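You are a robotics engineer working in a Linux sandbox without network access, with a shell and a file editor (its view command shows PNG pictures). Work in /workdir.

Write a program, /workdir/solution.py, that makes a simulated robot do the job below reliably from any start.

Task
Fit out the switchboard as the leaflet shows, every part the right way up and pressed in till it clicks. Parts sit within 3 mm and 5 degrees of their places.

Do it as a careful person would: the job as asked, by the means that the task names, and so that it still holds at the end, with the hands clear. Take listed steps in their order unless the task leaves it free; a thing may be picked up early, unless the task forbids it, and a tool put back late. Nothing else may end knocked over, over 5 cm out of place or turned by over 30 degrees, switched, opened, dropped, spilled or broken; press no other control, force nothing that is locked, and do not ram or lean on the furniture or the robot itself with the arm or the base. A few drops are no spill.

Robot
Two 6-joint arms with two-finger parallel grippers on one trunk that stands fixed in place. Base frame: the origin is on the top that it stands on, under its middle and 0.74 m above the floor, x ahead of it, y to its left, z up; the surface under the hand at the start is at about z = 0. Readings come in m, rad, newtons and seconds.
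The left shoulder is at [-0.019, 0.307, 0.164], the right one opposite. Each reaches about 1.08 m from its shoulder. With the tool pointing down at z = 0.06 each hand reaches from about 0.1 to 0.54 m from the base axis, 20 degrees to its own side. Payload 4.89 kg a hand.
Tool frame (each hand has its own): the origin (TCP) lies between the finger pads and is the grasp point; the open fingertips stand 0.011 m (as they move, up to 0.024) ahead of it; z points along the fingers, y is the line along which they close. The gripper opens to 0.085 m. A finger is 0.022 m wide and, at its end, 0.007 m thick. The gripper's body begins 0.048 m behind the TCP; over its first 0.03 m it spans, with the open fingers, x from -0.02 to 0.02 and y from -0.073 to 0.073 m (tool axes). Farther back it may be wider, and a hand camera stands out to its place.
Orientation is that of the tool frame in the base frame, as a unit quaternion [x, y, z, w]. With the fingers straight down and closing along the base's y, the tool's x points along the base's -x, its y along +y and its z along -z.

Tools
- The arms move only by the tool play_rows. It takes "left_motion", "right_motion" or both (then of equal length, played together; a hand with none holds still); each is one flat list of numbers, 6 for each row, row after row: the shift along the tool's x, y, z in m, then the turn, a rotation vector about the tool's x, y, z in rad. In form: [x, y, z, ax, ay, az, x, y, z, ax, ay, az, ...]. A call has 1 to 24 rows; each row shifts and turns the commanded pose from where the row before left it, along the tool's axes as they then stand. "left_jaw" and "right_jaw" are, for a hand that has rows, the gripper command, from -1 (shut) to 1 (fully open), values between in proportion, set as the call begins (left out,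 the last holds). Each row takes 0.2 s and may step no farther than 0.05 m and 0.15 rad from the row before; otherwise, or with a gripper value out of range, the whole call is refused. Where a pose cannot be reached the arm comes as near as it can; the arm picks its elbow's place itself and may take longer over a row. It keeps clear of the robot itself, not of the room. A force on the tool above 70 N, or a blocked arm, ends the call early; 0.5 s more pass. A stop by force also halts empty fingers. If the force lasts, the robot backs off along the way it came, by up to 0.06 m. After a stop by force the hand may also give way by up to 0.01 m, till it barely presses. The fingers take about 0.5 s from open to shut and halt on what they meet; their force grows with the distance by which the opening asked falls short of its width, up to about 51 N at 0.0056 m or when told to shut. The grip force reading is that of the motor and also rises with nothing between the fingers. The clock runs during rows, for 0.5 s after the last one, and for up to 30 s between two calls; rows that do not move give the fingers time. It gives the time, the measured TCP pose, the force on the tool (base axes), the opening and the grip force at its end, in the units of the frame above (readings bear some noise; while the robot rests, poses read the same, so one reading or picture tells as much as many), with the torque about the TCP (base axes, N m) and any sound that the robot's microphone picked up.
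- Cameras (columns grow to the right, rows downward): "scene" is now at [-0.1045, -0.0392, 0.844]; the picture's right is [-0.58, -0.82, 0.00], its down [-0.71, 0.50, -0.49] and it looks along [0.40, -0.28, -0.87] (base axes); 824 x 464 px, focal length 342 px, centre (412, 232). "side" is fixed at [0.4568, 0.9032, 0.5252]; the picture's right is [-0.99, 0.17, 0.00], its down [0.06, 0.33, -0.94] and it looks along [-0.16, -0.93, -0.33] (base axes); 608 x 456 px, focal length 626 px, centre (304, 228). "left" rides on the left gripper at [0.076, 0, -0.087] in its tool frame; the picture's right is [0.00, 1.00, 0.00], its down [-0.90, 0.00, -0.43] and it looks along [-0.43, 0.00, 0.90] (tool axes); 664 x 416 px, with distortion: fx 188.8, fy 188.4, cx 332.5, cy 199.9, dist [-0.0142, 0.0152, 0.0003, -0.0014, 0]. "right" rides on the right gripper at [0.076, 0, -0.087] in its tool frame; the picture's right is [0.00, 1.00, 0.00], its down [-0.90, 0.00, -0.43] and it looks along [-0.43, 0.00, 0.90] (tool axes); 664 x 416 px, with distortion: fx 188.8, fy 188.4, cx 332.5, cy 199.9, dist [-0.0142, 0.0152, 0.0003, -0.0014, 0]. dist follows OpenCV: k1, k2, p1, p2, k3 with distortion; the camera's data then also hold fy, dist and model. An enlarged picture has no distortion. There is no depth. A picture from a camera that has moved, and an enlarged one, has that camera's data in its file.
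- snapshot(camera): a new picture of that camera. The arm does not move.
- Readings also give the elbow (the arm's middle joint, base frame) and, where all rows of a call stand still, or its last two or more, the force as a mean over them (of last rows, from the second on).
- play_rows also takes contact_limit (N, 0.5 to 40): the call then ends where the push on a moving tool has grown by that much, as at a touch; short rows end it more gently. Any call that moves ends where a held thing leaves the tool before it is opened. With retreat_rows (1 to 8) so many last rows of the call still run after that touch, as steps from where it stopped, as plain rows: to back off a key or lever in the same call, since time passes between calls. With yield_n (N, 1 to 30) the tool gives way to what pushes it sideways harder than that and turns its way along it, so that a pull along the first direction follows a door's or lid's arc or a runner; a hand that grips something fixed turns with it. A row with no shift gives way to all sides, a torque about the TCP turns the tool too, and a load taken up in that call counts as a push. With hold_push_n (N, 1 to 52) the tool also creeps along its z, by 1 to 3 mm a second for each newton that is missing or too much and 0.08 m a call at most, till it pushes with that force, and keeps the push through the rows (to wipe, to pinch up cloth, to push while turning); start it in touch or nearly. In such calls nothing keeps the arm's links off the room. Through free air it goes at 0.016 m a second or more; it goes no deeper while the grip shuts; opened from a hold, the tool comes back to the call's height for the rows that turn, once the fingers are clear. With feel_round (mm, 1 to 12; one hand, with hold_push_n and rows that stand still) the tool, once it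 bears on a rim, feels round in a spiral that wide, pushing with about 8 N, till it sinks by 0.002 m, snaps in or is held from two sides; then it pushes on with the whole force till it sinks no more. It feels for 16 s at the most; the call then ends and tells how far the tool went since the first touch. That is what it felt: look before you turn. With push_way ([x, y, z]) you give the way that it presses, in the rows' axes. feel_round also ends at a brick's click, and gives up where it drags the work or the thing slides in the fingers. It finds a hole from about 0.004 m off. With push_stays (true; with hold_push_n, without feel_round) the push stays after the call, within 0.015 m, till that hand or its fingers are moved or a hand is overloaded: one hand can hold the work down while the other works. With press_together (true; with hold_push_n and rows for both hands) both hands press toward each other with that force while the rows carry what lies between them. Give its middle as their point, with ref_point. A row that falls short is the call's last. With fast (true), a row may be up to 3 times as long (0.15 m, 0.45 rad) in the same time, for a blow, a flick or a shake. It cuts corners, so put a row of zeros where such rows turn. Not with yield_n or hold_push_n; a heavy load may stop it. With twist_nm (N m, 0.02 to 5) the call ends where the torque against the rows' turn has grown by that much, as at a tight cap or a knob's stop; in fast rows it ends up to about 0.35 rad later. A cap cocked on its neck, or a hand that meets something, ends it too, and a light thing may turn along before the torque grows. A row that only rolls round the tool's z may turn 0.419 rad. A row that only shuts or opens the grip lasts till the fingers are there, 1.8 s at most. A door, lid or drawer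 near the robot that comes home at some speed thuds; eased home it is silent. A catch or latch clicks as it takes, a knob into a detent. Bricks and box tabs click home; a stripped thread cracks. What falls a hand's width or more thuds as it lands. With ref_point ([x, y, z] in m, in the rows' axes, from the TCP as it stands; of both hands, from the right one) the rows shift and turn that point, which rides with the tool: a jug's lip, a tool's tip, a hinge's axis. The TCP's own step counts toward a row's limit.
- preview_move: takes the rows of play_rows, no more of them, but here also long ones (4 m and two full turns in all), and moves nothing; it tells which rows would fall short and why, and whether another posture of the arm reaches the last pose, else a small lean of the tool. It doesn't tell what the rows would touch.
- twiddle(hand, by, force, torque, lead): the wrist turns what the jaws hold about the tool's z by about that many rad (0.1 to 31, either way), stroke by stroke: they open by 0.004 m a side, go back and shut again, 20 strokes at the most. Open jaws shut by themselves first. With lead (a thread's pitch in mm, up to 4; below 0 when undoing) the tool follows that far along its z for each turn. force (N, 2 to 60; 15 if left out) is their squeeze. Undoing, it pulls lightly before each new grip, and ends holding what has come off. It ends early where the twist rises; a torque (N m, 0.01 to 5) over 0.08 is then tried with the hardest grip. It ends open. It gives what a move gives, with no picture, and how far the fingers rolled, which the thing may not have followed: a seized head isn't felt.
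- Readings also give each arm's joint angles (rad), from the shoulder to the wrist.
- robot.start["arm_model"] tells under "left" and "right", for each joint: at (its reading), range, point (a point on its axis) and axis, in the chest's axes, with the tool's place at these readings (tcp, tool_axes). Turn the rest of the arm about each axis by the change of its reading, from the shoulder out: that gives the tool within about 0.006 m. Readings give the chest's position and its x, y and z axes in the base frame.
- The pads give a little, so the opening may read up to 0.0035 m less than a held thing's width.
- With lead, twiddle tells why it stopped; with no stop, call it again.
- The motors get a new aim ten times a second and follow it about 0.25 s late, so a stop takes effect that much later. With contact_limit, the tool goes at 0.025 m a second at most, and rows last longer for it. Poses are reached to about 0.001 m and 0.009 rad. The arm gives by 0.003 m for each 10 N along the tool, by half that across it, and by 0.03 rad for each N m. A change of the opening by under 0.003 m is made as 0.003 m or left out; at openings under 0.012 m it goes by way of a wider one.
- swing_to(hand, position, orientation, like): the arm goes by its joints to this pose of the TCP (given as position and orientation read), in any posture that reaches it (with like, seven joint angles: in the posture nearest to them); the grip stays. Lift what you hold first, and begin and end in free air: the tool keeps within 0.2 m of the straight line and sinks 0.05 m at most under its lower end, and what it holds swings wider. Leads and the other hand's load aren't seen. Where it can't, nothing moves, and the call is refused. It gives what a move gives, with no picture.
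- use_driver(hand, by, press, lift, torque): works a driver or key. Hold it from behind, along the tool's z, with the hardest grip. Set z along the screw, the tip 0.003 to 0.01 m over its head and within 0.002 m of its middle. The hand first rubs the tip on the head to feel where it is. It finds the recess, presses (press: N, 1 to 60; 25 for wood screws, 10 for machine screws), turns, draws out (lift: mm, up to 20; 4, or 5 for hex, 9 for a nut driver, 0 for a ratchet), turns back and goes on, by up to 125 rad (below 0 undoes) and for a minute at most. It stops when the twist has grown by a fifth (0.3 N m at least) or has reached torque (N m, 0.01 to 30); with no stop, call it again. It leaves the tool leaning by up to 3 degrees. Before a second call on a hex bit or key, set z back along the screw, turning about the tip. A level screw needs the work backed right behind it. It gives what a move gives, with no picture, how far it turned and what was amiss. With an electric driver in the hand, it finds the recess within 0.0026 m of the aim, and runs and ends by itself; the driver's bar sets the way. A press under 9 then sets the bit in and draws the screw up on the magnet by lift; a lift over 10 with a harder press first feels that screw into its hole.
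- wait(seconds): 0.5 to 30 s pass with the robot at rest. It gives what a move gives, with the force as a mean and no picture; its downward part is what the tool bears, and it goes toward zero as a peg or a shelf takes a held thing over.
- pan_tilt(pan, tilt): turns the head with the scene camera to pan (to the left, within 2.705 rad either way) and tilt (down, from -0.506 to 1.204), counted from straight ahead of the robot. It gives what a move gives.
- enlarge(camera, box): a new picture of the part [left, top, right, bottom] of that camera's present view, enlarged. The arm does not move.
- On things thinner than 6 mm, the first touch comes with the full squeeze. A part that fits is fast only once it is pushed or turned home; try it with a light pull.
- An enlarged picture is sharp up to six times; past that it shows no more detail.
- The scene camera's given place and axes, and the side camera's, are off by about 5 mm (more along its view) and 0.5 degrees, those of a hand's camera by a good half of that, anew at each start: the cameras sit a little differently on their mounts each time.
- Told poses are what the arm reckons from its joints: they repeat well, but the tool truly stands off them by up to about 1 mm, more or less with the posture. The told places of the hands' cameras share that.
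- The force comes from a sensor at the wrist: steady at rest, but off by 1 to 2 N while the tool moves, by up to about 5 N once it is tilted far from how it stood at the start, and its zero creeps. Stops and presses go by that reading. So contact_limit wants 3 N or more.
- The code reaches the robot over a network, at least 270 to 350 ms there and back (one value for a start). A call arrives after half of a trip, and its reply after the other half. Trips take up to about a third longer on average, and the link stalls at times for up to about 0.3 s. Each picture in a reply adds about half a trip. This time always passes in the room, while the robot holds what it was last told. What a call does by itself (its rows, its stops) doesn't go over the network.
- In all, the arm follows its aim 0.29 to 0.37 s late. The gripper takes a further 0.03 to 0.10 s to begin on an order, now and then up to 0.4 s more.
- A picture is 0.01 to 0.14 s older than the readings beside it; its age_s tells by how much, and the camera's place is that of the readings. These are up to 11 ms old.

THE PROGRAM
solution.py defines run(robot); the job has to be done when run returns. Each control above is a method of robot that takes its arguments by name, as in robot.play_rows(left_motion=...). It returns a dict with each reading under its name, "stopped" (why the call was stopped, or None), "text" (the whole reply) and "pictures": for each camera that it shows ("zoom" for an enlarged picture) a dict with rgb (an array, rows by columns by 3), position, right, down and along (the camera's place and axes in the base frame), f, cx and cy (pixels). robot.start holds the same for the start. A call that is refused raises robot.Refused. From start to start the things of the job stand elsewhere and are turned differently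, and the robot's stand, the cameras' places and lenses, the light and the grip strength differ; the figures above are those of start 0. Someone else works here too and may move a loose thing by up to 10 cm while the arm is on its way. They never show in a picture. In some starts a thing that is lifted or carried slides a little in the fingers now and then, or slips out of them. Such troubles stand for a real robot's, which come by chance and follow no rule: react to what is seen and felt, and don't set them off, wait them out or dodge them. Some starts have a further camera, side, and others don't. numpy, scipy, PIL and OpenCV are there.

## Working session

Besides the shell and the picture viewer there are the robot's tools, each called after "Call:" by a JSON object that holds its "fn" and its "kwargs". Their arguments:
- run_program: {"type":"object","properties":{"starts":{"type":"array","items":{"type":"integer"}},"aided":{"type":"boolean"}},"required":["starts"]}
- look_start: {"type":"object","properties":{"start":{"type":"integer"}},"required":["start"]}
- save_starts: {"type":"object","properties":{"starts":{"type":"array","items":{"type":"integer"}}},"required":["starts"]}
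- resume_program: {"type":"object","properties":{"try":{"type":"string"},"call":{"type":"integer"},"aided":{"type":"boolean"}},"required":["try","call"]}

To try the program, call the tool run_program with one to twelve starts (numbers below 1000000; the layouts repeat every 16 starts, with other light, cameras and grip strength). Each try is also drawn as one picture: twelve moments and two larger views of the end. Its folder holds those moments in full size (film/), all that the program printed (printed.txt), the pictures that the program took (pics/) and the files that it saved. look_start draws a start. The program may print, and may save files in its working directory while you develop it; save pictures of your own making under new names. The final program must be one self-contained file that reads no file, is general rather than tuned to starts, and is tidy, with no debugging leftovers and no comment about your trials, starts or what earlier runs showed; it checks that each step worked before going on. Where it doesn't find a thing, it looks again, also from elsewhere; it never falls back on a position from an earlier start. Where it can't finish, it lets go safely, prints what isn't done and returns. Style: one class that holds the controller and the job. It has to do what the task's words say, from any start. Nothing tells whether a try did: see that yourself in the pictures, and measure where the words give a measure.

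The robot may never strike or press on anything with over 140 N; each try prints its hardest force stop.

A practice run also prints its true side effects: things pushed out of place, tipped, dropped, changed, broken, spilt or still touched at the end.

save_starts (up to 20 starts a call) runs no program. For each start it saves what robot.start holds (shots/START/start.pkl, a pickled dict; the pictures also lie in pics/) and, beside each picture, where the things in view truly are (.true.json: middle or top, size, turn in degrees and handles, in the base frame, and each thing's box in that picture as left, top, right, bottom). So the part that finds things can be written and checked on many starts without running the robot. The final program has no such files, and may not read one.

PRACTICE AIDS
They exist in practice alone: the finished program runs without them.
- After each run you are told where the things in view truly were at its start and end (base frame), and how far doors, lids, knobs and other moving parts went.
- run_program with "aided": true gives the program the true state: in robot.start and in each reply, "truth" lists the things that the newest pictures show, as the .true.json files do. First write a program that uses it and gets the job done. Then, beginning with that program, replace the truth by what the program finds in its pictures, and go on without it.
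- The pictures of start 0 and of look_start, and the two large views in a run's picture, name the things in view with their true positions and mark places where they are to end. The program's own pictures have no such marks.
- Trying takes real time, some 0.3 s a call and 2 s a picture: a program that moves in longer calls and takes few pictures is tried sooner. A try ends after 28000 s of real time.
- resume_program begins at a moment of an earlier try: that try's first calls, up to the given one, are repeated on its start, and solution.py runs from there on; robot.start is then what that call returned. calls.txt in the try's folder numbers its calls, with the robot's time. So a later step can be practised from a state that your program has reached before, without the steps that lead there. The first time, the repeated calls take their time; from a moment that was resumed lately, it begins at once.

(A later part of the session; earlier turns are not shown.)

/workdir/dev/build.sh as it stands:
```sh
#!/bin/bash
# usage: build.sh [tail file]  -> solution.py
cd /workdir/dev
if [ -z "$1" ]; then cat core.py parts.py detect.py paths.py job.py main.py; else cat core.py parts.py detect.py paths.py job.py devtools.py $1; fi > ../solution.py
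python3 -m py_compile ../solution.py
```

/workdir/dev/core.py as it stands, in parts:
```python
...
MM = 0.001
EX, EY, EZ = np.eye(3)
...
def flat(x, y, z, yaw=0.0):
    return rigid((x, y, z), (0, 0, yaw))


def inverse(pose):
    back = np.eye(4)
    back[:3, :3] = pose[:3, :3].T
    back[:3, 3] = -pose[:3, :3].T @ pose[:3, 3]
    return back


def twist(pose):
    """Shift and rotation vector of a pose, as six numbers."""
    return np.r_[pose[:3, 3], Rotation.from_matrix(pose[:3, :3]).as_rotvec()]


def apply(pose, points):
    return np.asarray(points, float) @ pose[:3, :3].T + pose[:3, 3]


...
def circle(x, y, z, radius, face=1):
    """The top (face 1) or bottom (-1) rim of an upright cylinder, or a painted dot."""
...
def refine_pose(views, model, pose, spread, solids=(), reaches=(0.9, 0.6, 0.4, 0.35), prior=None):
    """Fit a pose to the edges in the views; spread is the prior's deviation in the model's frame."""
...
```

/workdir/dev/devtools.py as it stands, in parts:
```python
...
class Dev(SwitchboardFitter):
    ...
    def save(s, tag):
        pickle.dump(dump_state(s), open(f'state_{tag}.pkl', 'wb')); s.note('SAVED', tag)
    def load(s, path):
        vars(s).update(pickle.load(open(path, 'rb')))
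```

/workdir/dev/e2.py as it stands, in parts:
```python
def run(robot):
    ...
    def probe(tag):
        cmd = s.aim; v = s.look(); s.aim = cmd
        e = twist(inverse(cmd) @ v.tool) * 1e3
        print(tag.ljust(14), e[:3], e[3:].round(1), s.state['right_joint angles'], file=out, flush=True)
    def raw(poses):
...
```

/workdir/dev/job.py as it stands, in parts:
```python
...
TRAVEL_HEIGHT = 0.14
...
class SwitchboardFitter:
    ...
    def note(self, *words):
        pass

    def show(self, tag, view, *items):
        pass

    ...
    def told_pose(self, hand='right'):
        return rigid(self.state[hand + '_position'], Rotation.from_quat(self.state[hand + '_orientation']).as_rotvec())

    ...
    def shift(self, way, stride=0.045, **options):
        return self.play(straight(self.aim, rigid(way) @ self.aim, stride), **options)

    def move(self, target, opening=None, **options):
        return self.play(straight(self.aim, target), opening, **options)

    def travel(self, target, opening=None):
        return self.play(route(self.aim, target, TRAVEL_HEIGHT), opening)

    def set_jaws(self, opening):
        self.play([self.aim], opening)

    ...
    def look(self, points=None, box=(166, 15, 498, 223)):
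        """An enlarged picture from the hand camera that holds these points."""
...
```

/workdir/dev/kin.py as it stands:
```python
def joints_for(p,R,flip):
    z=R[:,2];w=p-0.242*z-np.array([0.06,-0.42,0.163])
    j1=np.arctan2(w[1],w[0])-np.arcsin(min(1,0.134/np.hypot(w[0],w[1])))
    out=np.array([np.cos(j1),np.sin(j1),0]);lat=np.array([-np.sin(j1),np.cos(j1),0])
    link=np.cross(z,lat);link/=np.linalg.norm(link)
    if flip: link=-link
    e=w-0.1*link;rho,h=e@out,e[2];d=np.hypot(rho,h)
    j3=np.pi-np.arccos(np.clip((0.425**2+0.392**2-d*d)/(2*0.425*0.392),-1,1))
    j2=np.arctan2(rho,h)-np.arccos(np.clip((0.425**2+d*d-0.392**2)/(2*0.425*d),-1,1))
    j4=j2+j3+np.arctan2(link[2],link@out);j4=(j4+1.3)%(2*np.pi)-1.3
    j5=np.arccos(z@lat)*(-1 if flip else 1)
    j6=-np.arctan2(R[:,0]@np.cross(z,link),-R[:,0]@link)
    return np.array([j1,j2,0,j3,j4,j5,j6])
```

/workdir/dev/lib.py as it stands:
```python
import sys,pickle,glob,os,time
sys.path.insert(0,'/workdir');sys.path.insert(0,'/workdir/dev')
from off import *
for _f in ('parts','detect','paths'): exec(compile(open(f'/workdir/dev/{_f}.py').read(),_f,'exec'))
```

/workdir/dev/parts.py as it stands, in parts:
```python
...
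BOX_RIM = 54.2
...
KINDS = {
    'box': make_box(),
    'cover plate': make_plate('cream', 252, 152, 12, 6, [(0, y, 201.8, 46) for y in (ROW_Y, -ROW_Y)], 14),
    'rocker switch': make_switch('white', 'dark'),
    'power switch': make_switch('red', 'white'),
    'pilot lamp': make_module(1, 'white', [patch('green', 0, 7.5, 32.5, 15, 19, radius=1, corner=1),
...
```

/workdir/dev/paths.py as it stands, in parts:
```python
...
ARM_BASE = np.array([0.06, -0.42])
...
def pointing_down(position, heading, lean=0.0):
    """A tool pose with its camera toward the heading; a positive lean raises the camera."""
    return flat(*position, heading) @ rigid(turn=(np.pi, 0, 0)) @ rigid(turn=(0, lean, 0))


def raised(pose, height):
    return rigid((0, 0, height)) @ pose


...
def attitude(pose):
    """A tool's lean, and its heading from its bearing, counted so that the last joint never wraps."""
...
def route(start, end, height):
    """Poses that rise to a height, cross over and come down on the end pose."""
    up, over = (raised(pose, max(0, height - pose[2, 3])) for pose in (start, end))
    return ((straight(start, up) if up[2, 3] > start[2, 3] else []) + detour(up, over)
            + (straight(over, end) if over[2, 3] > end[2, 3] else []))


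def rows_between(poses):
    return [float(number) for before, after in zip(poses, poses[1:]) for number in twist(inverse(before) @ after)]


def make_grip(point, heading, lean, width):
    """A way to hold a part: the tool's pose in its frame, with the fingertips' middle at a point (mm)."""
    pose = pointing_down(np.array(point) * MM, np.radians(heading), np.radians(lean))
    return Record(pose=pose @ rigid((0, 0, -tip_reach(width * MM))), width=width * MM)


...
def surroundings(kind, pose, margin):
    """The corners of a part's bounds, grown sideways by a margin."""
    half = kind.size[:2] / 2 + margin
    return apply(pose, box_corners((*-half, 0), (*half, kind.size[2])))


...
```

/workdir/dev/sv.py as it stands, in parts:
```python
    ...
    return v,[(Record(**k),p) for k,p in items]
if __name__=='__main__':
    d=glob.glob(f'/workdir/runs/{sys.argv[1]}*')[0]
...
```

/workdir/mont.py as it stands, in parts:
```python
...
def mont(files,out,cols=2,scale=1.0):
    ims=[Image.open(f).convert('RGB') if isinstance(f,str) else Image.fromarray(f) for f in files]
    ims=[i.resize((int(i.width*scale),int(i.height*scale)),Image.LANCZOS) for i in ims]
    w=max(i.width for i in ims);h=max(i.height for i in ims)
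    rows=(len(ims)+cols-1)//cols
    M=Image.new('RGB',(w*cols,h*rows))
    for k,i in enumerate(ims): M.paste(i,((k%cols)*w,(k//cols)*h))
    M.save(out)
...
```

View /workdir/tmp/a.png

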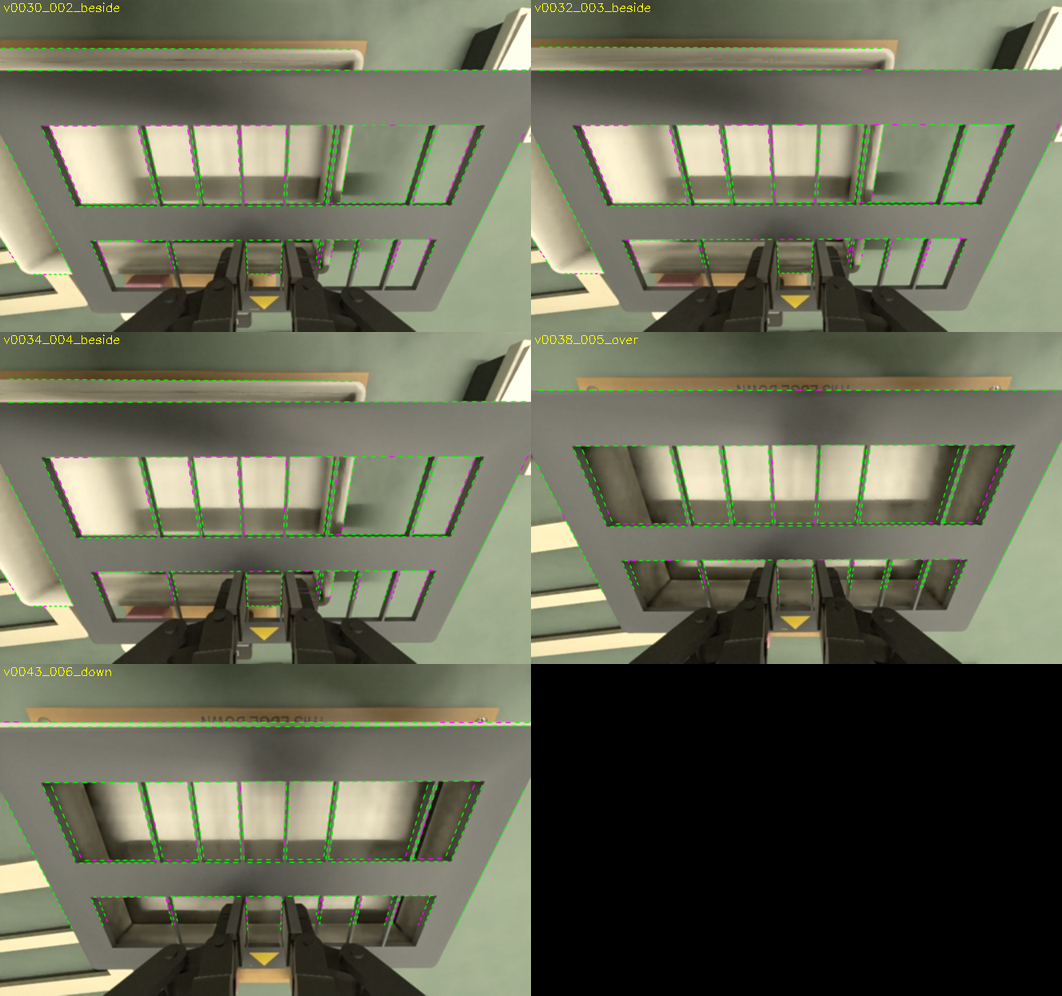

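```bash
cd /workdir/dev
cat > e4.py <<'EOF'
def run(robot):
    s = Dev(robot); s.load('/workdir/runs/013_start2/state_down.pkl')
    kind = KINDS['grid frame']
    seat = s.box @ flat(0, 0, (BOX_RIM - 10) * MM)
    for _ in range(7):
        s.shift((0, 0, -0.00199), 0.0005)
        s.note('z', (s.told_pose() @ s.held.pose)[2, 3] - seat[2, 3], s.state['right_torque'], [k for k in s.state if 'left' not in k and 'right' not in k] if _ == 0 else '')
        if s.state['stopped']: break
    s.move(raised(seat, 0.0005) @ inverse(s.held.pose))
    s.set_jaws(0.034); s.shift((0, 0, 0.06))
    v = s.look(surroundings(kind, seat, 15 * MM))
    fit = refine_pose([v], kind, seat, [2e-3] * 3 + [.03] * 3, reaches=(2, 1.5, 1, .7, .6)); s.show('free', v, (kind, fit.pose))
    s.note('free', twist(inverse(seat) @ fit.pose) * 1e3, fit.support, [t for t in s.truth if 'frame' in t['name']])
    s.held = None; s.fitted = [('grid frame', np.array([0, 0, (BOX_RIM - 10) * MM]))]
    s.save('frame')
EOF
./build.sh e4.py
```

```text
(no output)
```

Call:
{"fn": "resume_program", "kwargs": {"try": "013_start2", "call": 43, "aided": true}}

```text
start 2: the program ran to its end; ended at 87 s after 11 calls; force stops 0; side effects: none; picture: runs/014_start2/film.png
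truly, at the start (base frame, m): grid frame middle [0.359, -0.117, 0.007], turned -82.0 degrees; pilot lamp module middle [0.089, -0.541, 0.016], turned -80.0 degrees; rocker switch module middle [0.2, -0.177, 0.017], turned -95.0 degrees; rocker switch module middle [0.15, -0.672, 0.017], turned -97.0 degrees; rocker switch module middle [0.225, -0.137, 0.017], turned -87.0 degrees; bell push module middle [0.142, -0.089, 0.017], turned -127.0 degrees; fan regulator module middle [0.165, 0.07, 0.02], turned -115.0 degrees; dimmer module middle [0.296, 0.058, 0.02], turned -104.0 degrees; power switch module middle [0.162, -0.745, 0.017], turned -63.0 degrees; socket module middle [0.172, -0.898, 0.015], turned -66.0 degrees; rocker switch module middle [0.212, -0.608, 0.017], turned -53.0 degrees; rocker switch module middle [0.208, -0.055, 0.017], turned -58.0 degrees; charging port module middle [0.137, -0.23, 0.015], turned -66.0 degrees; power switch module middle [0.214, -0.686, 0.017], turned -85.0 degrees; socket module middle [0.295, -0.876, 0.015], turned -105.0 degrees; cover plate middle [0.37, -0.667, 0.006], turned -82.0 degrees
truly, at the end (base frame, m): grid frame middle [0.273, -0.4, 0.052], turned -90.0 degrees; pilot lamp module middle [0.089, -0.541, 0.016], turned -80.0 degrees; rocker switch module middle [0.2, -0.177, 0.017], turned -95.0 degrees; rocker switch module middle [0.15, -0.672, 0.017], turned -97.0 degrees; rocker switch module middle [0.225, -0.137, 0.017], turned -87.0 degrees; bell push module middle [0.142, -0.089, 0.017], turned -127.0 degrees; fan regulator module middle [0.165, 0.07, 0.02], turned -115.0 degrees; dimmer module middle [0.296, 0.058, 0.02], turned -104.0 degrees; power switch module middle [0.162, -0.745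, 0.017], turned -63.0 degrees; socket module middle [0.172, -0.898, 0.015], turned -66.0 degrees; rocker switch module middle [0.212, -0.608, 0.017], turned -53.0 degrees; rocker switch module middle [0.208, -0.055, 0.017], turned -58.0 degrees; charging port module middle [0.137, -0.23, 0.015], turned -66.0 degrees; power switch module middle [0.214, -0.686, 0.017], turned -85.0 degrees; socket module middle [0.295, -0.876, 0.015], turned -105.0 degrees; cover plate middle [0.37, -0.667, 0.006], turned -82.0 degrees
```

```bash
cd /workdir; cat runs/014*/log.txt | cut -c1-340
```

```text
[44 72] play 4 {} miss [-0.16  0.07 -1.59 -1.17  2.44 -2.34] F [-1.7, 0.3, 6.0] open 0.0236 
[44 72] z 0.0006809690228161136 [-0.08, -0.17, 0.13] ['stopped', 'text', 'time', 'chest position', 'chest axes', 'head pan, tilt', 'truth', 'pictures']
[45 73] play 4 {} miss [-0.26 -0.02 -3.38  2.82  2.44 -0.33] F [-5.1, 1.1, 12.4] open 0.0236 
[45 73] z 0.0004818020475329393 [0.04, -0.16, -0.02] 
[46 75] play 4 {} miss [-0.15  0.08 -5.17  2.82  2.44 -0.33] F [-3.0, 0.8, 16.1] open 0.0236 
[46 75] z 0.00028180204753294746 [-0.12, -0.06, -0.04] 
[47 77] play 4 {} miss [-0.25 -0.01 -6.76  2.83  0.44 -0.33] F [-4.7, 0.8, 21.1] open 0.0236 
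[47 77] z -0.00016767574013622916 [-0.02, -0.04, -0.07] 
[48 79] play 4 {} miss [-0.25  0.09 -8.75  2.83  0.44 -0.33] F [-5.6, 0.5, 26.2] open 0.0236 
[48 79] z -0.00016767574013622916 [0.04, 0.23, -0.07] 
[49 80] play 4 {} miss [ -0.24   0.1  -10.64   4.83   0.44  -0.33] F [-7.4, 1.7, 28.7] open 0.0236 
[49 80] z -0.0002671400156285392 [0.02, 0.11, -0.07] 
[50 82] play 4 {} miss [ -0.64  -0.2  -11.54   4.83   0.44  -0.33] F [-8.5, 1.9, 32.7] open 0.0236 
[50 82] z -0.001367140015628543 [0.05, 0.17, -0.08] 
[51 84] play 1 {} miss [-0.19  0.34  0.77 -0.18  0.13 -3.12] F [1.3, -1.5, -0.8] open 0.0236 
[52 85] play 1 {'right_jaw': -0.19999999999999996} miss [-0.19  0.34  0.57 -0.18  0.13 -3.12] F [0.6, -0.1, 0.4] open 0.0344 
[53 86] play 2 {} miss [ 0.11  0.54  0.77 -0.18  0.13 -3.12] F [0.0, -0.1, -0.1] open 0.0344 
[54 86] free [-0.1  -0.13  0.8  -1.49  3.24  4.88] 0.85 [{'name': 'grid frame', 'centre': [0.273, -0.4, 0.052], 'size': [0.24, 0.14, 0.014], 'yaw': -90.0, 'tilt': 0, 'foot_top_z': [0.045, 0.059]}]
[54 86] SAVED frame
```

```bash
cd /workdir/dev; cat > e5.py <<'EOF'
def run(robot):
    s = Dev(robot); s.load('/workdir/runs/014_start2/state_frame.pkl')
    kind = KINDS['grid frame']
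    seat = s.box @ flat(0, 0, (BOX_RIM - 10) * MM)
    touch = seat @ make_grip((0, 3, 14), 270, 0, 0).pose
    s.move(raised(touch, 0.02), 0); s.move(raised(touch, 0.004))
    for _ in range(10):
        s.shift((0, 0, -0.00199), 0.0005)
        s.note('z', (s.told_pose()[2, 3] - touch[2, 3]) * 1e3, s.state['right_torque'])
        if s.state['stopped']: break
    s.move(raised(touch, 0.002)); s.shift((0, 0, 0.05), opening=0.034)
    v = s.look(surroundings(kind, seat, 15 * MM))
    fit = refine_pose([v], kind, seat, [2e-3] * 3 + [.03] * 3, reaches=(2, 1.5, 1, .7, .6)); s.show('free', v, (kind, fit.pose))
    s.note('free', twist(inverse(seat) @ fit.pose) * 1e3, fit.support, [t for t in s.truth if 'frame' in t['name']])
    s.save('frame')
EOF
./build.sh e5.py
```

```text
(no output)
```

Call:
{"fn": "resume_program", "kwargs": {"try": "014_start2", "call": 54, "aided": true}}

```text
start 2: the program ran to its end; ended at 111 s after 15 calls; force stops 0; side effects: none; picture: runs/015_start2/film.png
truly, at the start (base frame, m): grid frame middle [0.359, -0.117, 0.007], turned -82.0 degrees; pilot lamp module middle [0.089, -0.541, 0.016], turned -80.0 degrees; rocker switch module middle [0.2, -0.177, 0.017], turned -95.0 degrees; rocker switch module middle [0.15, -0.672, 0.017], turned -97.0 degrees; rocker switch module middle [0.225, -0.137, 0.017], turned -87.0 degrees; bell push module middle [0.142, -0.089, 0.017], turned -127.0 degrees; fan regulator module middle [0.165, 0.07, 0.02], turned -115.0 degrees; dimmer module middle [0.296, 0.058, 0.02], turned -104.0 degrees; power switch module middle [0.162, -0.745, 0.017], turned -63.0 degrees; socket module middle [0.172, -0.898, 0.015], turned -66.0 degrees; rocker switch module middle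 [0.212, -0.608, 0.017], turned -53.0 degrees; rocker switch module middle [0.208, -0.055, 0.017], turned -58.0 degrees; charging port module middle [0.137, -0.23, 0.015], turned -66.0 degrees; power switch module middle [0.214, -0.686, 0.017], turned -85.0 degrees; socket module middle [0.295, -0.876, 0.015], turned -105.0 degrees; cover plate middle [0.37, -0.667, 0.006], turned -82.0 degrees
truly, at the end (base frame, m): grid frame middle [0.273, -0.4, 0.051], turned -90.0 degrees; pilot lamp module middle [0.089, -0.541, 0.016], turned -80.0 degrees; rocker switch module middle [0.2, -0.177, 0.017], turned -95.0 degrees; rocker switch module middle [0.15, -0.672, 0.017], turned -97.0 degrees; rocker switch module middle [0.225, -0.137, 0.017], turned -87.0 degrees; bell push module middle [0.142, -0.089, 0.017], turned -127.0 degrees; fan regulator module middle [0.165, 0.07, 0.02], turned -115.0 degrees; dimmer module middle [0.296, 0.058, 0.02], turned -104.0 degrees; power switch module middle [0.162, -0.745, 0.017], turned -63.0 degrees; socket module middle [0.172, -0.898, 0.015], turned -66.0 degrees; rocker switch module middle [0.212, -0.608, 0.017], turned -53.0 degrees; rocker switch module middle [0.208, -0.055, 0.017], turned -58.0 degrees; charging port module middle [0.137, -0.23, 0.015], turned -66.0 degrees; power switch module middle [0.214, -0.686, 0.017], turned -85.0 degrees; socket module middle [0.295, -0.876, 0.015], turned -105.0 degrees; cover plate middle [0.37, -0.667, 0.006], turned -82.0 degrees
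```

```bash
cd /workdir; cat runs/015*/log.txt | cut -c1-340
```

```text
[55 88] play 1 {'right_jaw': -1.0} miss [-0.2   0.42 -0.03 -2.    2.   -1.58] F [0.1, 0.3, -0.1] open 0.0 
[56 90] play 1 {} miss [-0.5   0.62 -0.53 -2.    2.   -1.58] F [-0.3, 0.3, -0.2] open 0.0 
[57 92] play 4 {} miss [-0.3   0.52 -0.32 -2.    2.   -1.58] F [-0.4, 0.1, 0.5] open 0.0 
[57 92] z 2.33 [-0.03, -0.05, 0.0]
[58 93] play 4 {} miss [-0.4   0.62 -0.61 -2.    2.   -1.58] F [-0.1, -0.6, 1.1] open 0.0 
[58 93] z 0.63 [0.06, 0.02, -0.01]
[59 95] play 4 {} miss [-0.6   0.52 -2.5  -2.    2.   -1.58] F [-0.8, 0.0, 5.6] open 0.0 
[59 95] z 0.53 [0.06, 0.05, 0.0]
[60 97] play 4 {} miss [-0.9   0.32 -4.39 -2.    2.    0.42] F [-3.3, 0.2, 11.7] open 0.0 
[60 97] z 0.43 [0.14, 0.11, -0.08]
[61 99] play 4 {} miss [-0.9   0.22 -6.38 -0.    2.    0.42] F [-3.0, 0.1, 16.8] open 0.0 
[61 99] z 0.43 [0.05, 0.08, -0.05]
[62 100] play 4 {} miss [-1.    0.12 -8.47  2.    2.    0.42] F [-4.7, 0.7, 22.8] open 0.0 
[62 100] z 0.53 [0.1, 0.14, -0.08]
[63 102] play 4 {} miss [ -1.     0.12 -10.36   2.     2.     0.42] F [-6.1, 1.4, 28.6] open 0.0 
[63 102] z 0.43 [0.1, 0.19, -0.07]
[64 104] play 4 {} miss [ -1.1    0.12 -12.35   2.     2.     2.42] F [-7.7, 2.3, 34.5] open 0.0 
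[64 104] z 0.43 [0.12, 0.24, -0.09]
[65 106] play 4 {} miss [ -0.4    0.32 -13.14   2.     4.     2.42] F [-11.2, 3.7, 38.3] open 0.0 heard: snap
[65 106] z -0.77 [0.11, 0.27, -0.08]
[66 107] play 4 {} miss [ -0.4    0.22 -15.13  -0.01   6.     2.42] F [-13.3, 5.8, 44.0] open 0.0 
[66 107] z -0.77 [0.12, 0.32, -0.08]
[67 108] play 1 {} miss [-0.3   0.22 -0.13 -2.    2.   -1.58] F [0.0, 0.1, -0.6] open 0.0 
[68 110] play 2 {'right_jaw': -0.19999999999999996} miss [-0.2   0.42 -0.33 -2.    2.   -1.58] F [-0.1, -0.3, -0.9] open 0.034 
[69 110] free [ 0.16 -0.08 -0.28 -0.54  3.66  1.83] 0.87 [{'name': 'grid frame', 'centre': [0.273, -0.4, 0.051], 'size': [0.24, 0.14, 0.014], 'yaw': -90.0, 'tilt': 0, 'foot_top_z': [0.044, 0.058]}]
[69 110] SAVED frame
```

```bash
cd /workdir/dev
cat > e6.py <<'EOF'
def run(robot):
    s = Dev(robot); s.load('/workdir/runs/015_start2/state_frame.pkl')
    s.travel(pointing_down((0.32, -0.42, 0.16), np.pi))
    rng = np.random.default_rng(0); out = []
    s.note = lambda *a: None
    while len(out) < 600:
        r, b, z = rng.uniform(0.10, 0.27), rng.uniform(-1.6, 1.6), rng.choice([0.03, 0.06, 0.085])
        pose = pointing_down((0.06 + r * np.cos(b), -0.42 + r * np.sin(b), z), rng.uniform(0, 2 * np.pi), np.radians(rng.uniform(-25, 35)))
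        w = pose[:3, 3] - 0.242 * pose[:3, 2]
        if not 0.18 < np.linalg.norm(w[:2] - ARM_BASE) < 0.29: continue
        way = route(s.aim, pose, TRAVEL_HEIGHT)
        way = way[::-int(np.ceil(len(way) / 24))][::-1]
        try: text = robot.preview_move(right_motion=rows_between([s.aim] + way))['text']
        except robot.Refused as e: text = 'REFUSED ' + str(e)
        out.append((way, text))
    pickle.dump((out, s.state), open('probe.pkl', 'wb'))
EOF
./build.sh e6.py
```

```text
(no output)
```

Call:
{"fn": "resume_program", "kwargs": {"try": "015_start2", "call": 69}}

```text
start 2: the program ran to its end; ended at 324 s after 601 calls; force stops 0; side effects: none; picture: runs/016_start2/film.png
truly, at the start (base frame, m): grid frame middle [0.359, -0.117, 0.007], turned -82.0 degrees; pilot lamp module middle [0.089, -0.541, 0.016], turned -80.0 degrees; rocker switch module middle [0.2, -0.177, 0.017], turned -95.0 degrees; rocker switch module middle [0.15, -0.672, 0.017], turned -97.0 degrees; rocker switch module middle [0.225, -0.137, 0.017], turned -87.0 degrees; bell push module middle [0.142, -0.089, 0.017], turned -127.0 degrees; fan regulator module middle [0.165, 0.07, 0.02], turned -115.0 degrees; dimmer module middle [0.296, 0.058, 0.02], turned -104.0 degrees; power switch module middle [0.162, -0.745, 0.017], turned -63.0 degrees; socket module middle [0.172, -0.898, 0.015], turned -66.0 degrees; rocker switch module middle [0.212, -0.608, 0.017], turned -53.0 degrees; rocker switch module middle [0.208, -0.055, 0.017], turned -58.0 degrees; charging port module middle [0.137, -0.23, 0.015], turned -66.0 degrees; power switch module middle [0.214, -0.686, 0.017], turned -85.0 degrees; socket module middle [0.295, -0.876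, 0.015], turned -105.0 degrees; cover plate middle [0.37, -0.667, 0.006], turned -82.0 degrees
truly, at the end (base frame, m): grid frame middle [0.273, -0.4, 0.051], turned -90.0 degrees; pilot lamp module middle [0.089, -0.541, 0.016], turned -80.0 degrees; rocker switch module middle [0.2, -0.177, 0.017], turned -95.0 degrees; rocker switch module middle [0.15, -0.672, 0.017], turned -97.0 degrees; rocker switch module middle [0.225, -0.137, 0.017], turned -87.0 degrees; bell push module middle [0.142, -0.089, 0.017], turned -127.0 degrees; fan regulator module middle [0.165, 0.07, 0.02], turned -115.0 degrees; dimmer module middle [0.296, 0.058, 0.02], turned -104.0 degrees; power switch module middle [0.162, -0.745, 0.017], turned -63.0 degrees; socket module middle [0.172, -0.898, 0.015], turned -66.0 degrees; rocker switch module middle [0.212, -0.608, 0.017], turned -53.0 degrees; rocker switch module middle [0.208, -0.055, 0.017], turned -58.0 degrees; charging port module middle [0.137, -0.23, 0.015], turned -66.0 degrees; power switch module middle [0.214, -0.686, 0.017], turned -85.0 degrees; socket module middle [0.295, -0.876, 0.015], turned -105.0 degrees; cover plate middle [0.37, -0.667, 0.006], turned -82.0 degrees
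```

```bash
cd /workdir; python3 - <<'EOF'
import pickle,glob,re,collections
out,st=pickle.load(open(glob.glob('runs/016*/probe.pkl')[0],'rb'))
c=collections.Counter(re.sub(r'-?[\d.]+','#',t)[:330] for w,t in out)
for k,v in c.most_common(12): print(v,k)
print([t for w,t in out if 'short' in t][0])
EOF
```

```text
282 every row is in reach
84 right hand would fall short: row # (row #: the arm would meet the robot's body; short by # m and # rad; no clear posture reaches the last pose from here; it does with the tool turned by [#, #, #] rad about the base axes)
44 right hand would fall short: row #, #, # (row #: the arm would meet the robot's body; short by # m and # rad; no clear posture reaches the last pose from here; it does with the tool turned by [#, #, #] rad about the base axes)
40 right hand would fall short: row #, # (row #: the arm would meet the robot's body; short by # m and # rad; no clear posture reaches the last pose from here; it does with the tool turned by [#, #, #] rad about the base axes)
38 right hand would fall short: row #, #, #, # (row #: the arm would meet the robot's body; short by # m and # rad; no clear posture reaches the last pose from here; it does with the tool turned by [#, #, #] rad about the base axes)
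25 right hand would fall short: row #, #, #, #, # (row #: the arm would meet the robot's body; short by # m and # rad; no clear posture reaches the last pose from here; it does with the tool turned by [#, #, #] rad about the base axes)
15 right hand would fall short: row #, # (row #: the arm would meet the robot's body; short by # m and # rad; another posture of the arm reaches the last pose)
13 right hand would fall short: row #, #, # (row #: the arm would meet the robot's body; short by # m and # rad; another posture of the arm reaches the last pose)
9 right hand would fall short: row # (row #: the arm would meet the robot's body; short by # m and # rad; another posture of the arm reaches the last pose)
8 right hand would fall short: row #, #, # (row #: the arm would meet the robot's body; short by # m and # rad; no clear posture reaches the last pose from here)
6 right hand would fall short: row #, #, #, # (row #: the arm would meet the robot's body; short by # m and # rad; no clear posture reaches the last pose from here)
6 right hand would fall short: row #, #, #, #, #, # (row #: the arm would meet the robot's body; short by # m and # rad; no clear posture reaches the last pose from here; it does with the tool turned by [#, #, #] rad about the base axes)
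right hand would fall short: row 17 (row 17: the arm would meet the robot's body; short by 0.054 m and 0.0 rad; another posture of the arm reaches the last pose)
```

```bash
cd /workdir/dev; cat > r1.py <<'EOF'
from lib import *
import re,itertools
exec(open('/workdir/dev/kin.py').read())
out,st=pickle.load(open(glob.glob('/workdir/runs/016*/probe.pkl')[0],'rb'))
S=np.array([0.06,-0.42,0.163])
def skel(T):
    p,R=T[:3,3],T[:3,:3];q=joints_for(p,R,False)
    j1,j2,j3=q[0],q[1],q[3]
    o=np.array([np.cos(j1),np.sin(j1),0]);l=np.array([-np.sin(j1),np.cos(j1),0])
    E=S+0.425*(np.sin(j2)*o+np.cos(j2)*EZ);W=E+0.392*(np.sin(j2+j3)*o+np.cos(j2+j3)*EZ)
    w=p-0.242*R[:,2];W1=W+0.134*l
    seg={'base':(S*[1,1,0],S*[1,1,0]+[0,0,.1]),'sh':(S,S),'shl':(S,S+.138*l),'upper':(S+.138*l,E+.138*l),'elb':(E,E+.138*l),'fore':(E+.007*l,W+.007*l),
      'w1':(W,W1),'w2':(W1,w),'w3':(w,w+.1*R[:,2]),'grip':(w+.1*R[:,2],p-.05*R[:,2]),'tip':(p-.03*R[:,2],p+.02*R[:,2]),'cam':(apply(T,(.076,0,-.087)),)*2,'post':(np.zeros(3),EZ*.9)}
    return seg,q
t=np.linspace(0,1,15)[:,None]
def sd(a,b):
    A=a[0]+t*(a[1]-a[0]);d=b[1]-b[0];u=np.clip((A-b[0])@d/max(d@d,1e-9),0,1);return np.linalg.norm(A-b[0]-u[:,None]*d,axis=1).min()
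pairs=[(a,b) for a in ('fore','w1','w2','w3','grip','tip','cam') for b in ('base','sh','shl','upper') if (a,b)!=('fore','upper')]+[('elb','post'),('upper','post'),('fore','post'),('cam','fore'),('cam','w1'),('grip','fore')]
def feat(T):
    s,q=skel(T);return [sd(s[a],s[b]) for a,b in pairs]+[np.pi-abs(q[6]),np.pi-q[3]]
names=[a+'-'+b for a,b in pairs]+['j6','j3']
pos=[];neg=[];nt=[]
for way,text in out:
    k=int(re.search(r'short: row (\d+)',text)[1])-1 if 'short' in text else len(way)
    pos+=way[max(0,k-5):k]
    if k<len(way): neg.append(way[k]);nt.append((k,len(way),text))
P=np.array([feat(T) for T in pos]);N=np.array([feat(T) for T in neg])
if __name__=='__main__':
  thr=np.nanmin(P,0);left=np.ones(len(N),bool)
  for _ in range(9):
    gain=((N<thr)&left[:,None]).sum(0);i=gain.argmax()
    if gain[i]==0:break
    print(names[i],np.sort(P[:,i])[:4]*1e3,gain[i],(N[:,i]<thr[i]).sum());left&=~(N[:,i]<thr[i])
  print(left.sum(),len(N))
  for i in np.nonzero(left)[0][:12]: print(neg[i][:3,3],np.degrees(attitude(neg[i])),nt[i][:2],nt[i][2][nt[i][2].find('('):][:70],[(names[j],round((N[i,j]-thr[j])*1e3)) for j in np.argsort(N[i]-thr)[:3]])
EOF
python3 r1.py
```

```text
fore-sh [150.01 151.33 151.68 152.13] 86 86
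grip-shl [116.86 120.73 121.33 121.48] 49 49
cam-upper [92.22 93.21 96.48 96.72] 17 27
w3-upper [155.85 161.33 161.98 162.01] 9 22
tip-shl [102.96 102.98 103.22 103.46] 6 47
w3-sh [192.99 194.46 194.71 195.13] 5 14
elb-post [58.62 60.29 65.27 65.35] 3 5
fore-post [78.22 81.11 82.94 89.67] 3 3
cam-shl [85.74 92.38 93.83 94.17] 2 11
138 318
[ 0.15 -0.56  0.14] [10.3   3.09 -0.   -2.28] (15, 18) (row 16: the arm would meet the robot's body; short by 0.02 m and 0.20 [('grip-shl', 13), ('grip-upper', 15), ('tip-shl', 18)]
[ 0.24 -0.4   0.07] [  9.74  16.39  -0.   143.9 ] (7, 9) (row 8: the arm would meet the robot's body; short by 0.018 m and 0.0  [('cam-upper', 3), ('cam-shl', 8), ('w3-upper', 30)]
[ 0.17 -0.66  0.1 ] [ -4.86 -27.98   0.    54.54] (12, 14) (row 13: the arm would meet the robot's body; short by 0.028 m and 0.0 [('w3-upper', 11), ('w3-shl', 12), ('grip-upper', 32)]
[ 0.2  -0.4   0.07] [ 10.86  28.89  -0.   152.25] (8, 10) (row 9: the arm would meet the robot's body; short by 0.008 m and 0.0  [('cam-shl', 1), ('cam-upper', 5), ('grip-base', 14)]
[ 0.25 -0.36  0.06] [ 13.27   9.42  -0.   288.16] (18, 19) (row 19: the arm would meet the robot's body; short by 0.025 m and 0.0 [('w3-upper', 1), ('w3-shl', 2), ('w3-base', 19)]
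[ 0.17 -0.63  0.14] [-13.47 -11.88   0.   216.54] (6, 13) (row 7: the arm would meet the robot's body; short by 0.024 m and 0.07 [('w3-upper', 7), ('w3-shl', 8), ('grip-upper', 18)]
[ 0.27 -0.42  0.14] [  5.25  -2.73   0.   243.17] (8, 12) (row 9: the arm would meet the robot's body; short by 0.006 m and 0.03 [('grip-upper', 24), ('grip-shl', 24), ('w3-upper', 29)]
[ 0.11 -0.61  0.1 ] [  1.6   -3.19   0.   101.01] (20, 23) (row 21: the arm would meet the robot's body; short by 0.015 m and 0.0 [('cam-upper', 1), ('cam-shl', 8), ('w3-upper', 10)]
[ 0.16 -0.26  0.06] [-11.89  -8.7    0.    68.77] (12, 13) (row 13: the arm would meet the robot's body; short by 0.006 m and 0.0 [('w2-sh', 0), ('w1-upper', 1), ('w2-upper', 1)]
[ 0.27 -0.46  0.14] [26.19 -9.61  0.   94.88] (12, 17) (row 13: the arm would meet the robot's body; short by 0.011 m and 0.0 [('grip-upper', 4), ('grip-shl', 4), ('tip-upper', 6)]
[ 0.15 -0.63  0.14] [ -7.45  -9.83   0.   217.  ] (7, 11) (row 8: the arm would meet the robot's body; short by 0.018 m and 0.07 [('w3-upper', 21), ('w3-shl', 22), ('grip-upper', 24)]
[ 0.18 -0.39  0.14] [-18.2    9.72   0.   227.73] (8, 11) (row 9: the arm would meet the robot's body; short by 0.008 m and 0.03 [('w3-sh', 7), ('grip-shl', 8), ('grip-sh', 9)]
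```

```bash
cd /workdir/dev; cat > r2.py <<'EOF'
from r1 import *
s0=pickle.load(open('/workdir/shots/2/start.pkl','rb'))
for j in s0['arm_model']['right']['joints'] if isinstance(s0['arm_model']['right'],dict) and 'joints' in s0['arm_model']['right'] else [s0['arm_model']['right']]: print(j)
print(st['right_joint angles'], skel(pointing_down((0.32, -0.42, 0.16), np.pi))[1])
QP=np.array([skel(T)[1] for T in pos]);QN=np.array([skel(T)[1] for T in neg])
thr=np.nanmin(P,0);left=~(N<thr).any(1)
import matplotlib;matplotlib.use('Agg');import matplotlib.pyplot as plt
f,ax=plt.subplots(2,3,figsize=(13,8))
for a,(i,j) in zip(ax.flat,[(0,1),(1,3),(3,4),(4,5),(5,6),(0,3)]):
    a.plot(QP[:,i],QP[:,j],'g.',ms=2);a.plot(QN[left,i],QN[left,j],'rx',ms=4);a.plot(QN[~left,i],QN[~left,j],'b.',ms=3);a.set_title(f'{i} {j}')
plt.tight_layout();plt.savefig('/workdir/tmp/a.png',dpi=80)
EOF
python3 r2.py 2>&1 | cut -c1-1200
```

```text
{'at': [-1.26885, 0.12462, 0.0, 1.46869, 1.59226, 1.5694, -1.26851], 'range': [[-2.96706, 2.96706], [-1.65806, 1.95477], [0.0, 0.0], [0.03491, 2.86234], [-1.15192, 4.76475], [-2.96706, 2.96706], [-3.05433, 3.05433]], 'point': [[0.06, -0.42, 0.0], [0.1918, -0.379, 0.0], [0.1918, -0.379, 0.0], [0.0824, -0.4683, 0.4217], [0.1989, -0.8425, 0.413], [0.3202, -0.8047, 0.413], [0.35, -0.9001, 0.3129]], 'axis': [[0.0, 0.0, 1.0], [0.9548, 0.2973, 0.0], [0.0, 0.0, 0.0], [0.9548, 0.2973, 0.0], [-0.9548, -0.2973, 0.0], [-0.2973, 0.9548, 0.0009], [0.0011, 0.0013, -1.0]], 'slides': [False, False, False, False, False, False, False], 'tcp': [0.3502, -0.8999, 0.1708], 'tool_axes': [[-1.0, 0.0004, -0.0011], [0.0004, 1.0, 0.0013], [0.0011, 0.0013, -1.0]]}
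[-0.539, -0.642, 0.0, 2.475, 1.829, 1.571, -0.541] [-0.54 -0.65  0.    2.48  1.83  1.57 -0.54]
Traceback (most recent call last):
  File "/workdir/dev/r2.py", line 7, in <module>
    import matplotlib;matplotlib.use('Agg');import matplotlib.pyplot as plt
    ^^^^^^^^^^^^^^^^^
ModuleNotFoundError: No module named 'matplotlib'
```

```bash
cd /workdir/dev; cat > r2.py <<'EOF'
from r1 import *
QP=np.array([skel(T)[1] for T in pos]);QN=np.array([skel(T)[1] for T in neg])
thr=np.nanmin(P,0);left=~(N<thr).any(1)
ims=[]
for (i,j) in [(0,1),(1,3),(3,4),(4,5),(1,4),(0,3)]:
    im=np.full((330,400,3),255,np.uint8);A=np.vstack([QP,QN])[:,[i,j]];lo,hi=A.min(0),A.max(0)
    def px(q): u=(q[[i,j]]-lo)/(hi-lo);return int(10+380*u[0]),int(320-300*u[1])
    for q in QP: cv2.circle(im,px(q),1,(0,170,0),-1)
    for q,l in zip(QN,left): cv2.circle(im,px(q),2,(255,0,0) if l else (0,0,255),-1)
    cv2.putText(im,f'q{i} {lo[0]:.2f}..{hi[0]:.2f} q{j} {lo[1]:.2f}..{hi[1]:.2f}',(5,14),0,.5,(0,0,0));ims.append(im)
mont(ims,'/workdir/tmp/a.png',3,1)
EOF
python3 r2.py 2>&1 | cut -c1-1200
```

```text
(no output)
```

View /workdir/tmp/a.png

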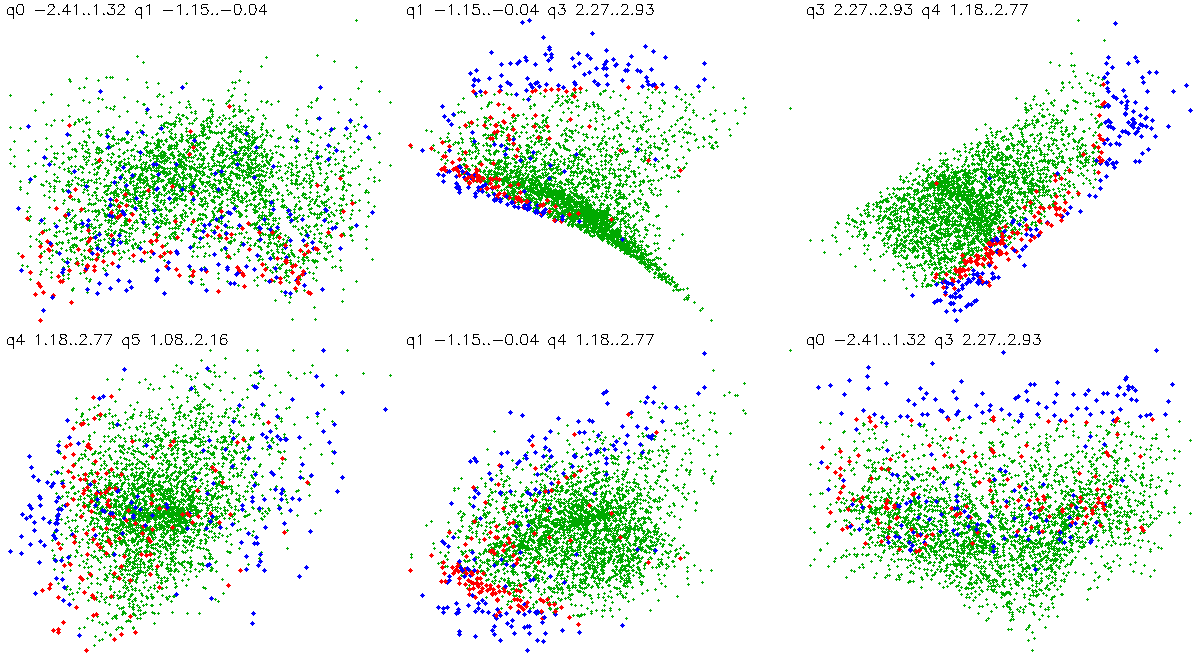

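```bash
cd /workdir/dev; cat > r3.py <<'EOF'
from r1 import *
from scipy.optimize import minimize
T=np.array(pos+neg);y=np.r_[np.ones(len(pos)),-np.ones(len(neg))]
Q=np.array([skel(t)[1] for t in T]);j1,j2,j3=Q[:,0],Q[:,1],Q[:,3]
o=np.c_[np.cos(j1),np.sin(j1),0*j1];l=np.c_[-np.sin(j1),np.cos(j1),0*j1];u=np.sin(j2)[:,None]*o+np.cos(j2)[:,None]*EZ
def dist(pt,lat,lo,hi=0.425):
    p=T[:,:3,:3]@np.array(pt)+T[:,:3,3]-S-lat*l
    return np.linalg.norm(p-np.clip((p*u).sum(1),lo,hi)[:,None]*u,axis=1)
def margins(x,knuckle=True):
    m=[(x[0]-j3)*0.39,dist((0,0,x[2]),x[1],x[7])-x[3],dist((x[8],0,x[9]),x[1],x[7])-x[4],dist((0,0,x[10]),x[1],x[7])-x[11]]
    if knuckle: m+=[dist((0,s*x[12],x[5]),x[1],x[7])-x[6] for s in (1,-1)]
    return np.array(m)
w=np.where(y>0,1,3)
for kn in (True,False):
  x0=np.array([2.78,.138,-.08,.13,.1,-.04,.1,0,.076,-.087,-.16,.15,.05])
  for sc in (.004,.002,.001):
    x0=minimize(lambda x:(w*np.logaddexp(0,-y*margins(x,kn).min(0)/sc)).sum(),x0,method='Powell').x
  M=margins(x0,kn);m=M.min(0)
  print(np.round(x0*1e3),'fp',((m>0)&(y<0)).sum(),'fn',((m<0)&(y>0)).sum(),np.sort(m[y<0])[::-1][:30]*1e3,np.sort(m[y>0])[:10]*1e3,np.bincount(M.argmin(0)[y<0]))
for i in np.argsort(-m[len(pos):])[:10]: print(neg[i][:3,3],np.degrees(attitude(neg[i])),Q[len(pos)+i],nt[i][:2],nt[i][2][nt[i][2].find('('):][:90])
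EOF
python3 r3.py 2>&1 | cut -c1-400
```

```text
[2772.  135. -193.  335.  294. -182.  329.  238.   49. -207.  228.  431.    9.] fp 25 fn 77 [32.57 20.81  7.61  5.24  2.01  1.86  1.82  1.75  1.28  0.8   0.69  0.66  0.6   0.55  0.5   0.45  0.39  0.22  0.11  0.06  0.06  0.05  0.04  0.01  0.   -0.   -0.04 -0.05
 -0.09 -0.25] [-6.24 -5.05 -4.46 -3.85 -3.79 -3.62 -3.36 -3.33 -3.13 -3.1 ] [99 35 30  9 69 76]
[  2772.    139.   -191.    337.    268.    -40.    100.    238.     77.   -206.     43. -19762.     50.] fp 35 fn 112 [30.85 19.24  6.62  4.35  3.01  2.77  2.17  1.91  1.9   1.74  1.69  1.61  1.58  1.33  1.25  1.22  1.1   0.99  0.96  0.93  0.88  0.74  0.72  0.72  0.55  0.51  0.4   0.4
  0.33  0.32] [-5.83 -5.36 -4.36 -4.34 -4.09 -4.07 -3.99 -3.97 -3.84 -3.79] [ 99 193  26]
[ 0.2  -0.65  0.14] [  1.53   0.02  -0.   328.45] [-1.53 -0.56  0.    2.49  1.9   1.57 -3.11] (11, 14) (row 12: joint 6 at its end (1 is at the shoulder); short by 0.006 m and 0.017 rad; anothe
[ 0.29 -0.52  0.14] [ -4.43  -2.89   0.   327.52] [-0.99 -0.74  0.    2.58  1.93  1.57 -3.14] (15, 18) (row 16: joint 6 at its end (1 is at the shoulder); short by 0.006 m and 0.035 rad; anothe
[ 0.24 -0.49  0.14] [-17.09   4.05   0.   279.15] [-0.78 -0.96  0.    2.66  1.87  1.83 -2.14] (10, 13) (row 11: the arm would meet the robot's body; short by 0.007 m and 0.017 rad; no clear pos
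[ 0.22 -0.56  0.14] [-17.72   1.31   0.   126.7 ] [-1.21 -1.03  0.    2.7   1.96  1.7   0.41] (12, 15) (row 13: the arm would meet the robot's body; short by 0.01 m and 0.052 rad; no clear post
[ 0.11 -0.6   0.14] [  9.51  -4.91   0.   -43.35] [-2.09 -0.82  0.    2.54  1.53  1.58  3.1 ] (19, 21) (row 20: joint 6 at its end (1 is at the shoulder); short by 0.005 m and 0.07 rad; another
[ 0.17 -0.24  0.14] [  2.99 -10.24   0.   121.85] [ 0.39 -1.03  0.    2.65  1.81  1.59  0.36] (6, 11) (row 7: the arm would meet the robot's body; short by 0.017 m and 0.052 rad; no clear post
[ 0.27 -0.45  0.14] [ 0.1  -4.81  0.   18.25] [-0.97 -1.    0.    2.61  1.65  1.5   2.02] (11, 14) (row 12: the arm would meet the robot's body; short by 0.011 m and 0.175 rad; another post
[ 0.16 -0.6   0.14] [ -3.77  -4.12   0.   221.03] [-1.89 -1.    0.    2.61  1.64  1.48 -1.54] (6, 13) (row 7: the arm would meet the robot's body; short by 0.005 m and 0.017 rad; another postu
[ 0.16 -0.58  0.09] [  9.07   2.69  -0.   164.59] [-1.7  -0.74  0.    2.67  1.78  1.64 -0.42] (11, 12) (row 12: the arm would meet the robot's body; short by 0.01 m and 0.0 rad; no clear postur
[ 0.12 -0.24  0.14] [ 0.49  0.2  -0.   35.97] [ 0.46 -0.98  0.    2.59  1.61  1.56  1.74] (14, 19) (row 15: the arm would meet the robot's body; short by 0.02 m and 0.035 rad; another postu
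```

```bash
cd /workdir/dev; cat > r4.py <<'EOF'
from r1 import *
from scipy.optimize import minimize
T=np.array(pos+neg);y=np.r_[np.ones(len(pos)),-np.ones(len(neg))]
Q=np.array([skel(t)[1] for t in T]);k=np.abs(Q[:,6])<3.04;T,y,Q=T[k],y[k],Q[k];j1,j2,j3=Q[:,0],Q[:,1],Q[:,3]
o=np.c_[np.cos(j1),np.sin(j1),0*j1];l=np.c_[-np.sin(j1),np.cos(j1),0*j1];u=np.sin(j2)[:,None]*o+np.cos(j2)[:,None]*EZ
def dist(pt,lat,hi=0.425):
    p=T[:,:3,:3]@np.array(pt)+T[:,:3,3]-S-lat*l
    return np.linalg.norm(p-np.clip((p*u).sum(1),0,hi)[:,None]*u,axis=1)
w=np.where(y>0,1,3)
def fit(margins,x0):
  x0=np.array(x0)
  for sc in (.004,.002,.001):
    x0=minimize(lambda x:(w*np.logaddexp(0,-y*margins(x).min(0)/sc)).sum(),x0,method='Nelder-Mead',options=dict(maxiter=3000,adaptive=True)).x
  M=margins(x0);m=M.min(0)
  print(np.round(x0*1e3),'fp',((m>0)&(y<0)).sum(),'fn',((m<0)&(y>0)).sum(),np.sort(m[y<0])[::-1][:30:3]*1e3,np.sort(m[y>0])[:30:5]*1e3,np.bincount(M.argmin(0)[y<0]))
fit(lambda x:np.array([(2.772-j3)*.39,dist((0,0,x[1]),x[0])-x[2],dist((.076,0,-.087),x[0])-x[3]]),[.138,-.08,.13,.1])
fit(lambda x:np.array([(2.772-j3)*.39,dist((0,0,x[1]),x[0])-x[2],dist((.076,0,-.087),x[0])-x[3]]+[dist((0,s*x[4],x[5]),x[0])-x[6] for s in (1,-1)]),[.138,-.08,.13,.1,.05,-.04,.1])
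fit(lambda x:np.array([(2.772-j3)*.39,(Q[:,4]-x[0]-x[1]*(j3-2.6)-x[2]*np.cos(Q[:,6]+x[3])-x[4]*(Q[:,5]-1.57))*.2]),[1.6,3,.05,1,.05])
EOF
python3 r4.py 2>&1 | cut -c1-400
```

```text
[132. -92. 155. 103.] fp 23 fn 84 [23.31  4.55  3.98  1.98  1.56  1.31  0.89  0.02 -0.04 -0.08] [-13.64 -10.96  -8.68  -7.76  -6.58  -5.72] [100 185  28]
[133. -21. 113. 102.  22. -79. 134.] fp 15 fn 53 [29.26  4.48  2.86  2.19  0.48 -0.08 -0.45 -0.7  -1.15 -1.26] [-8.87 -5.74 -4.59 -3.52 -3.2  -2.37] [100  31  33  70  79]
[1611. 2151.  -12. 2859.   56.] fp 35 fn 116 [23.73 18.81 13.6   9.82  6.33  5.58  3.91  3.24  1.76  1.46] [-24.39 -14.6  -12.96 -11.53 -10.33  -9.27] [100 213]
```

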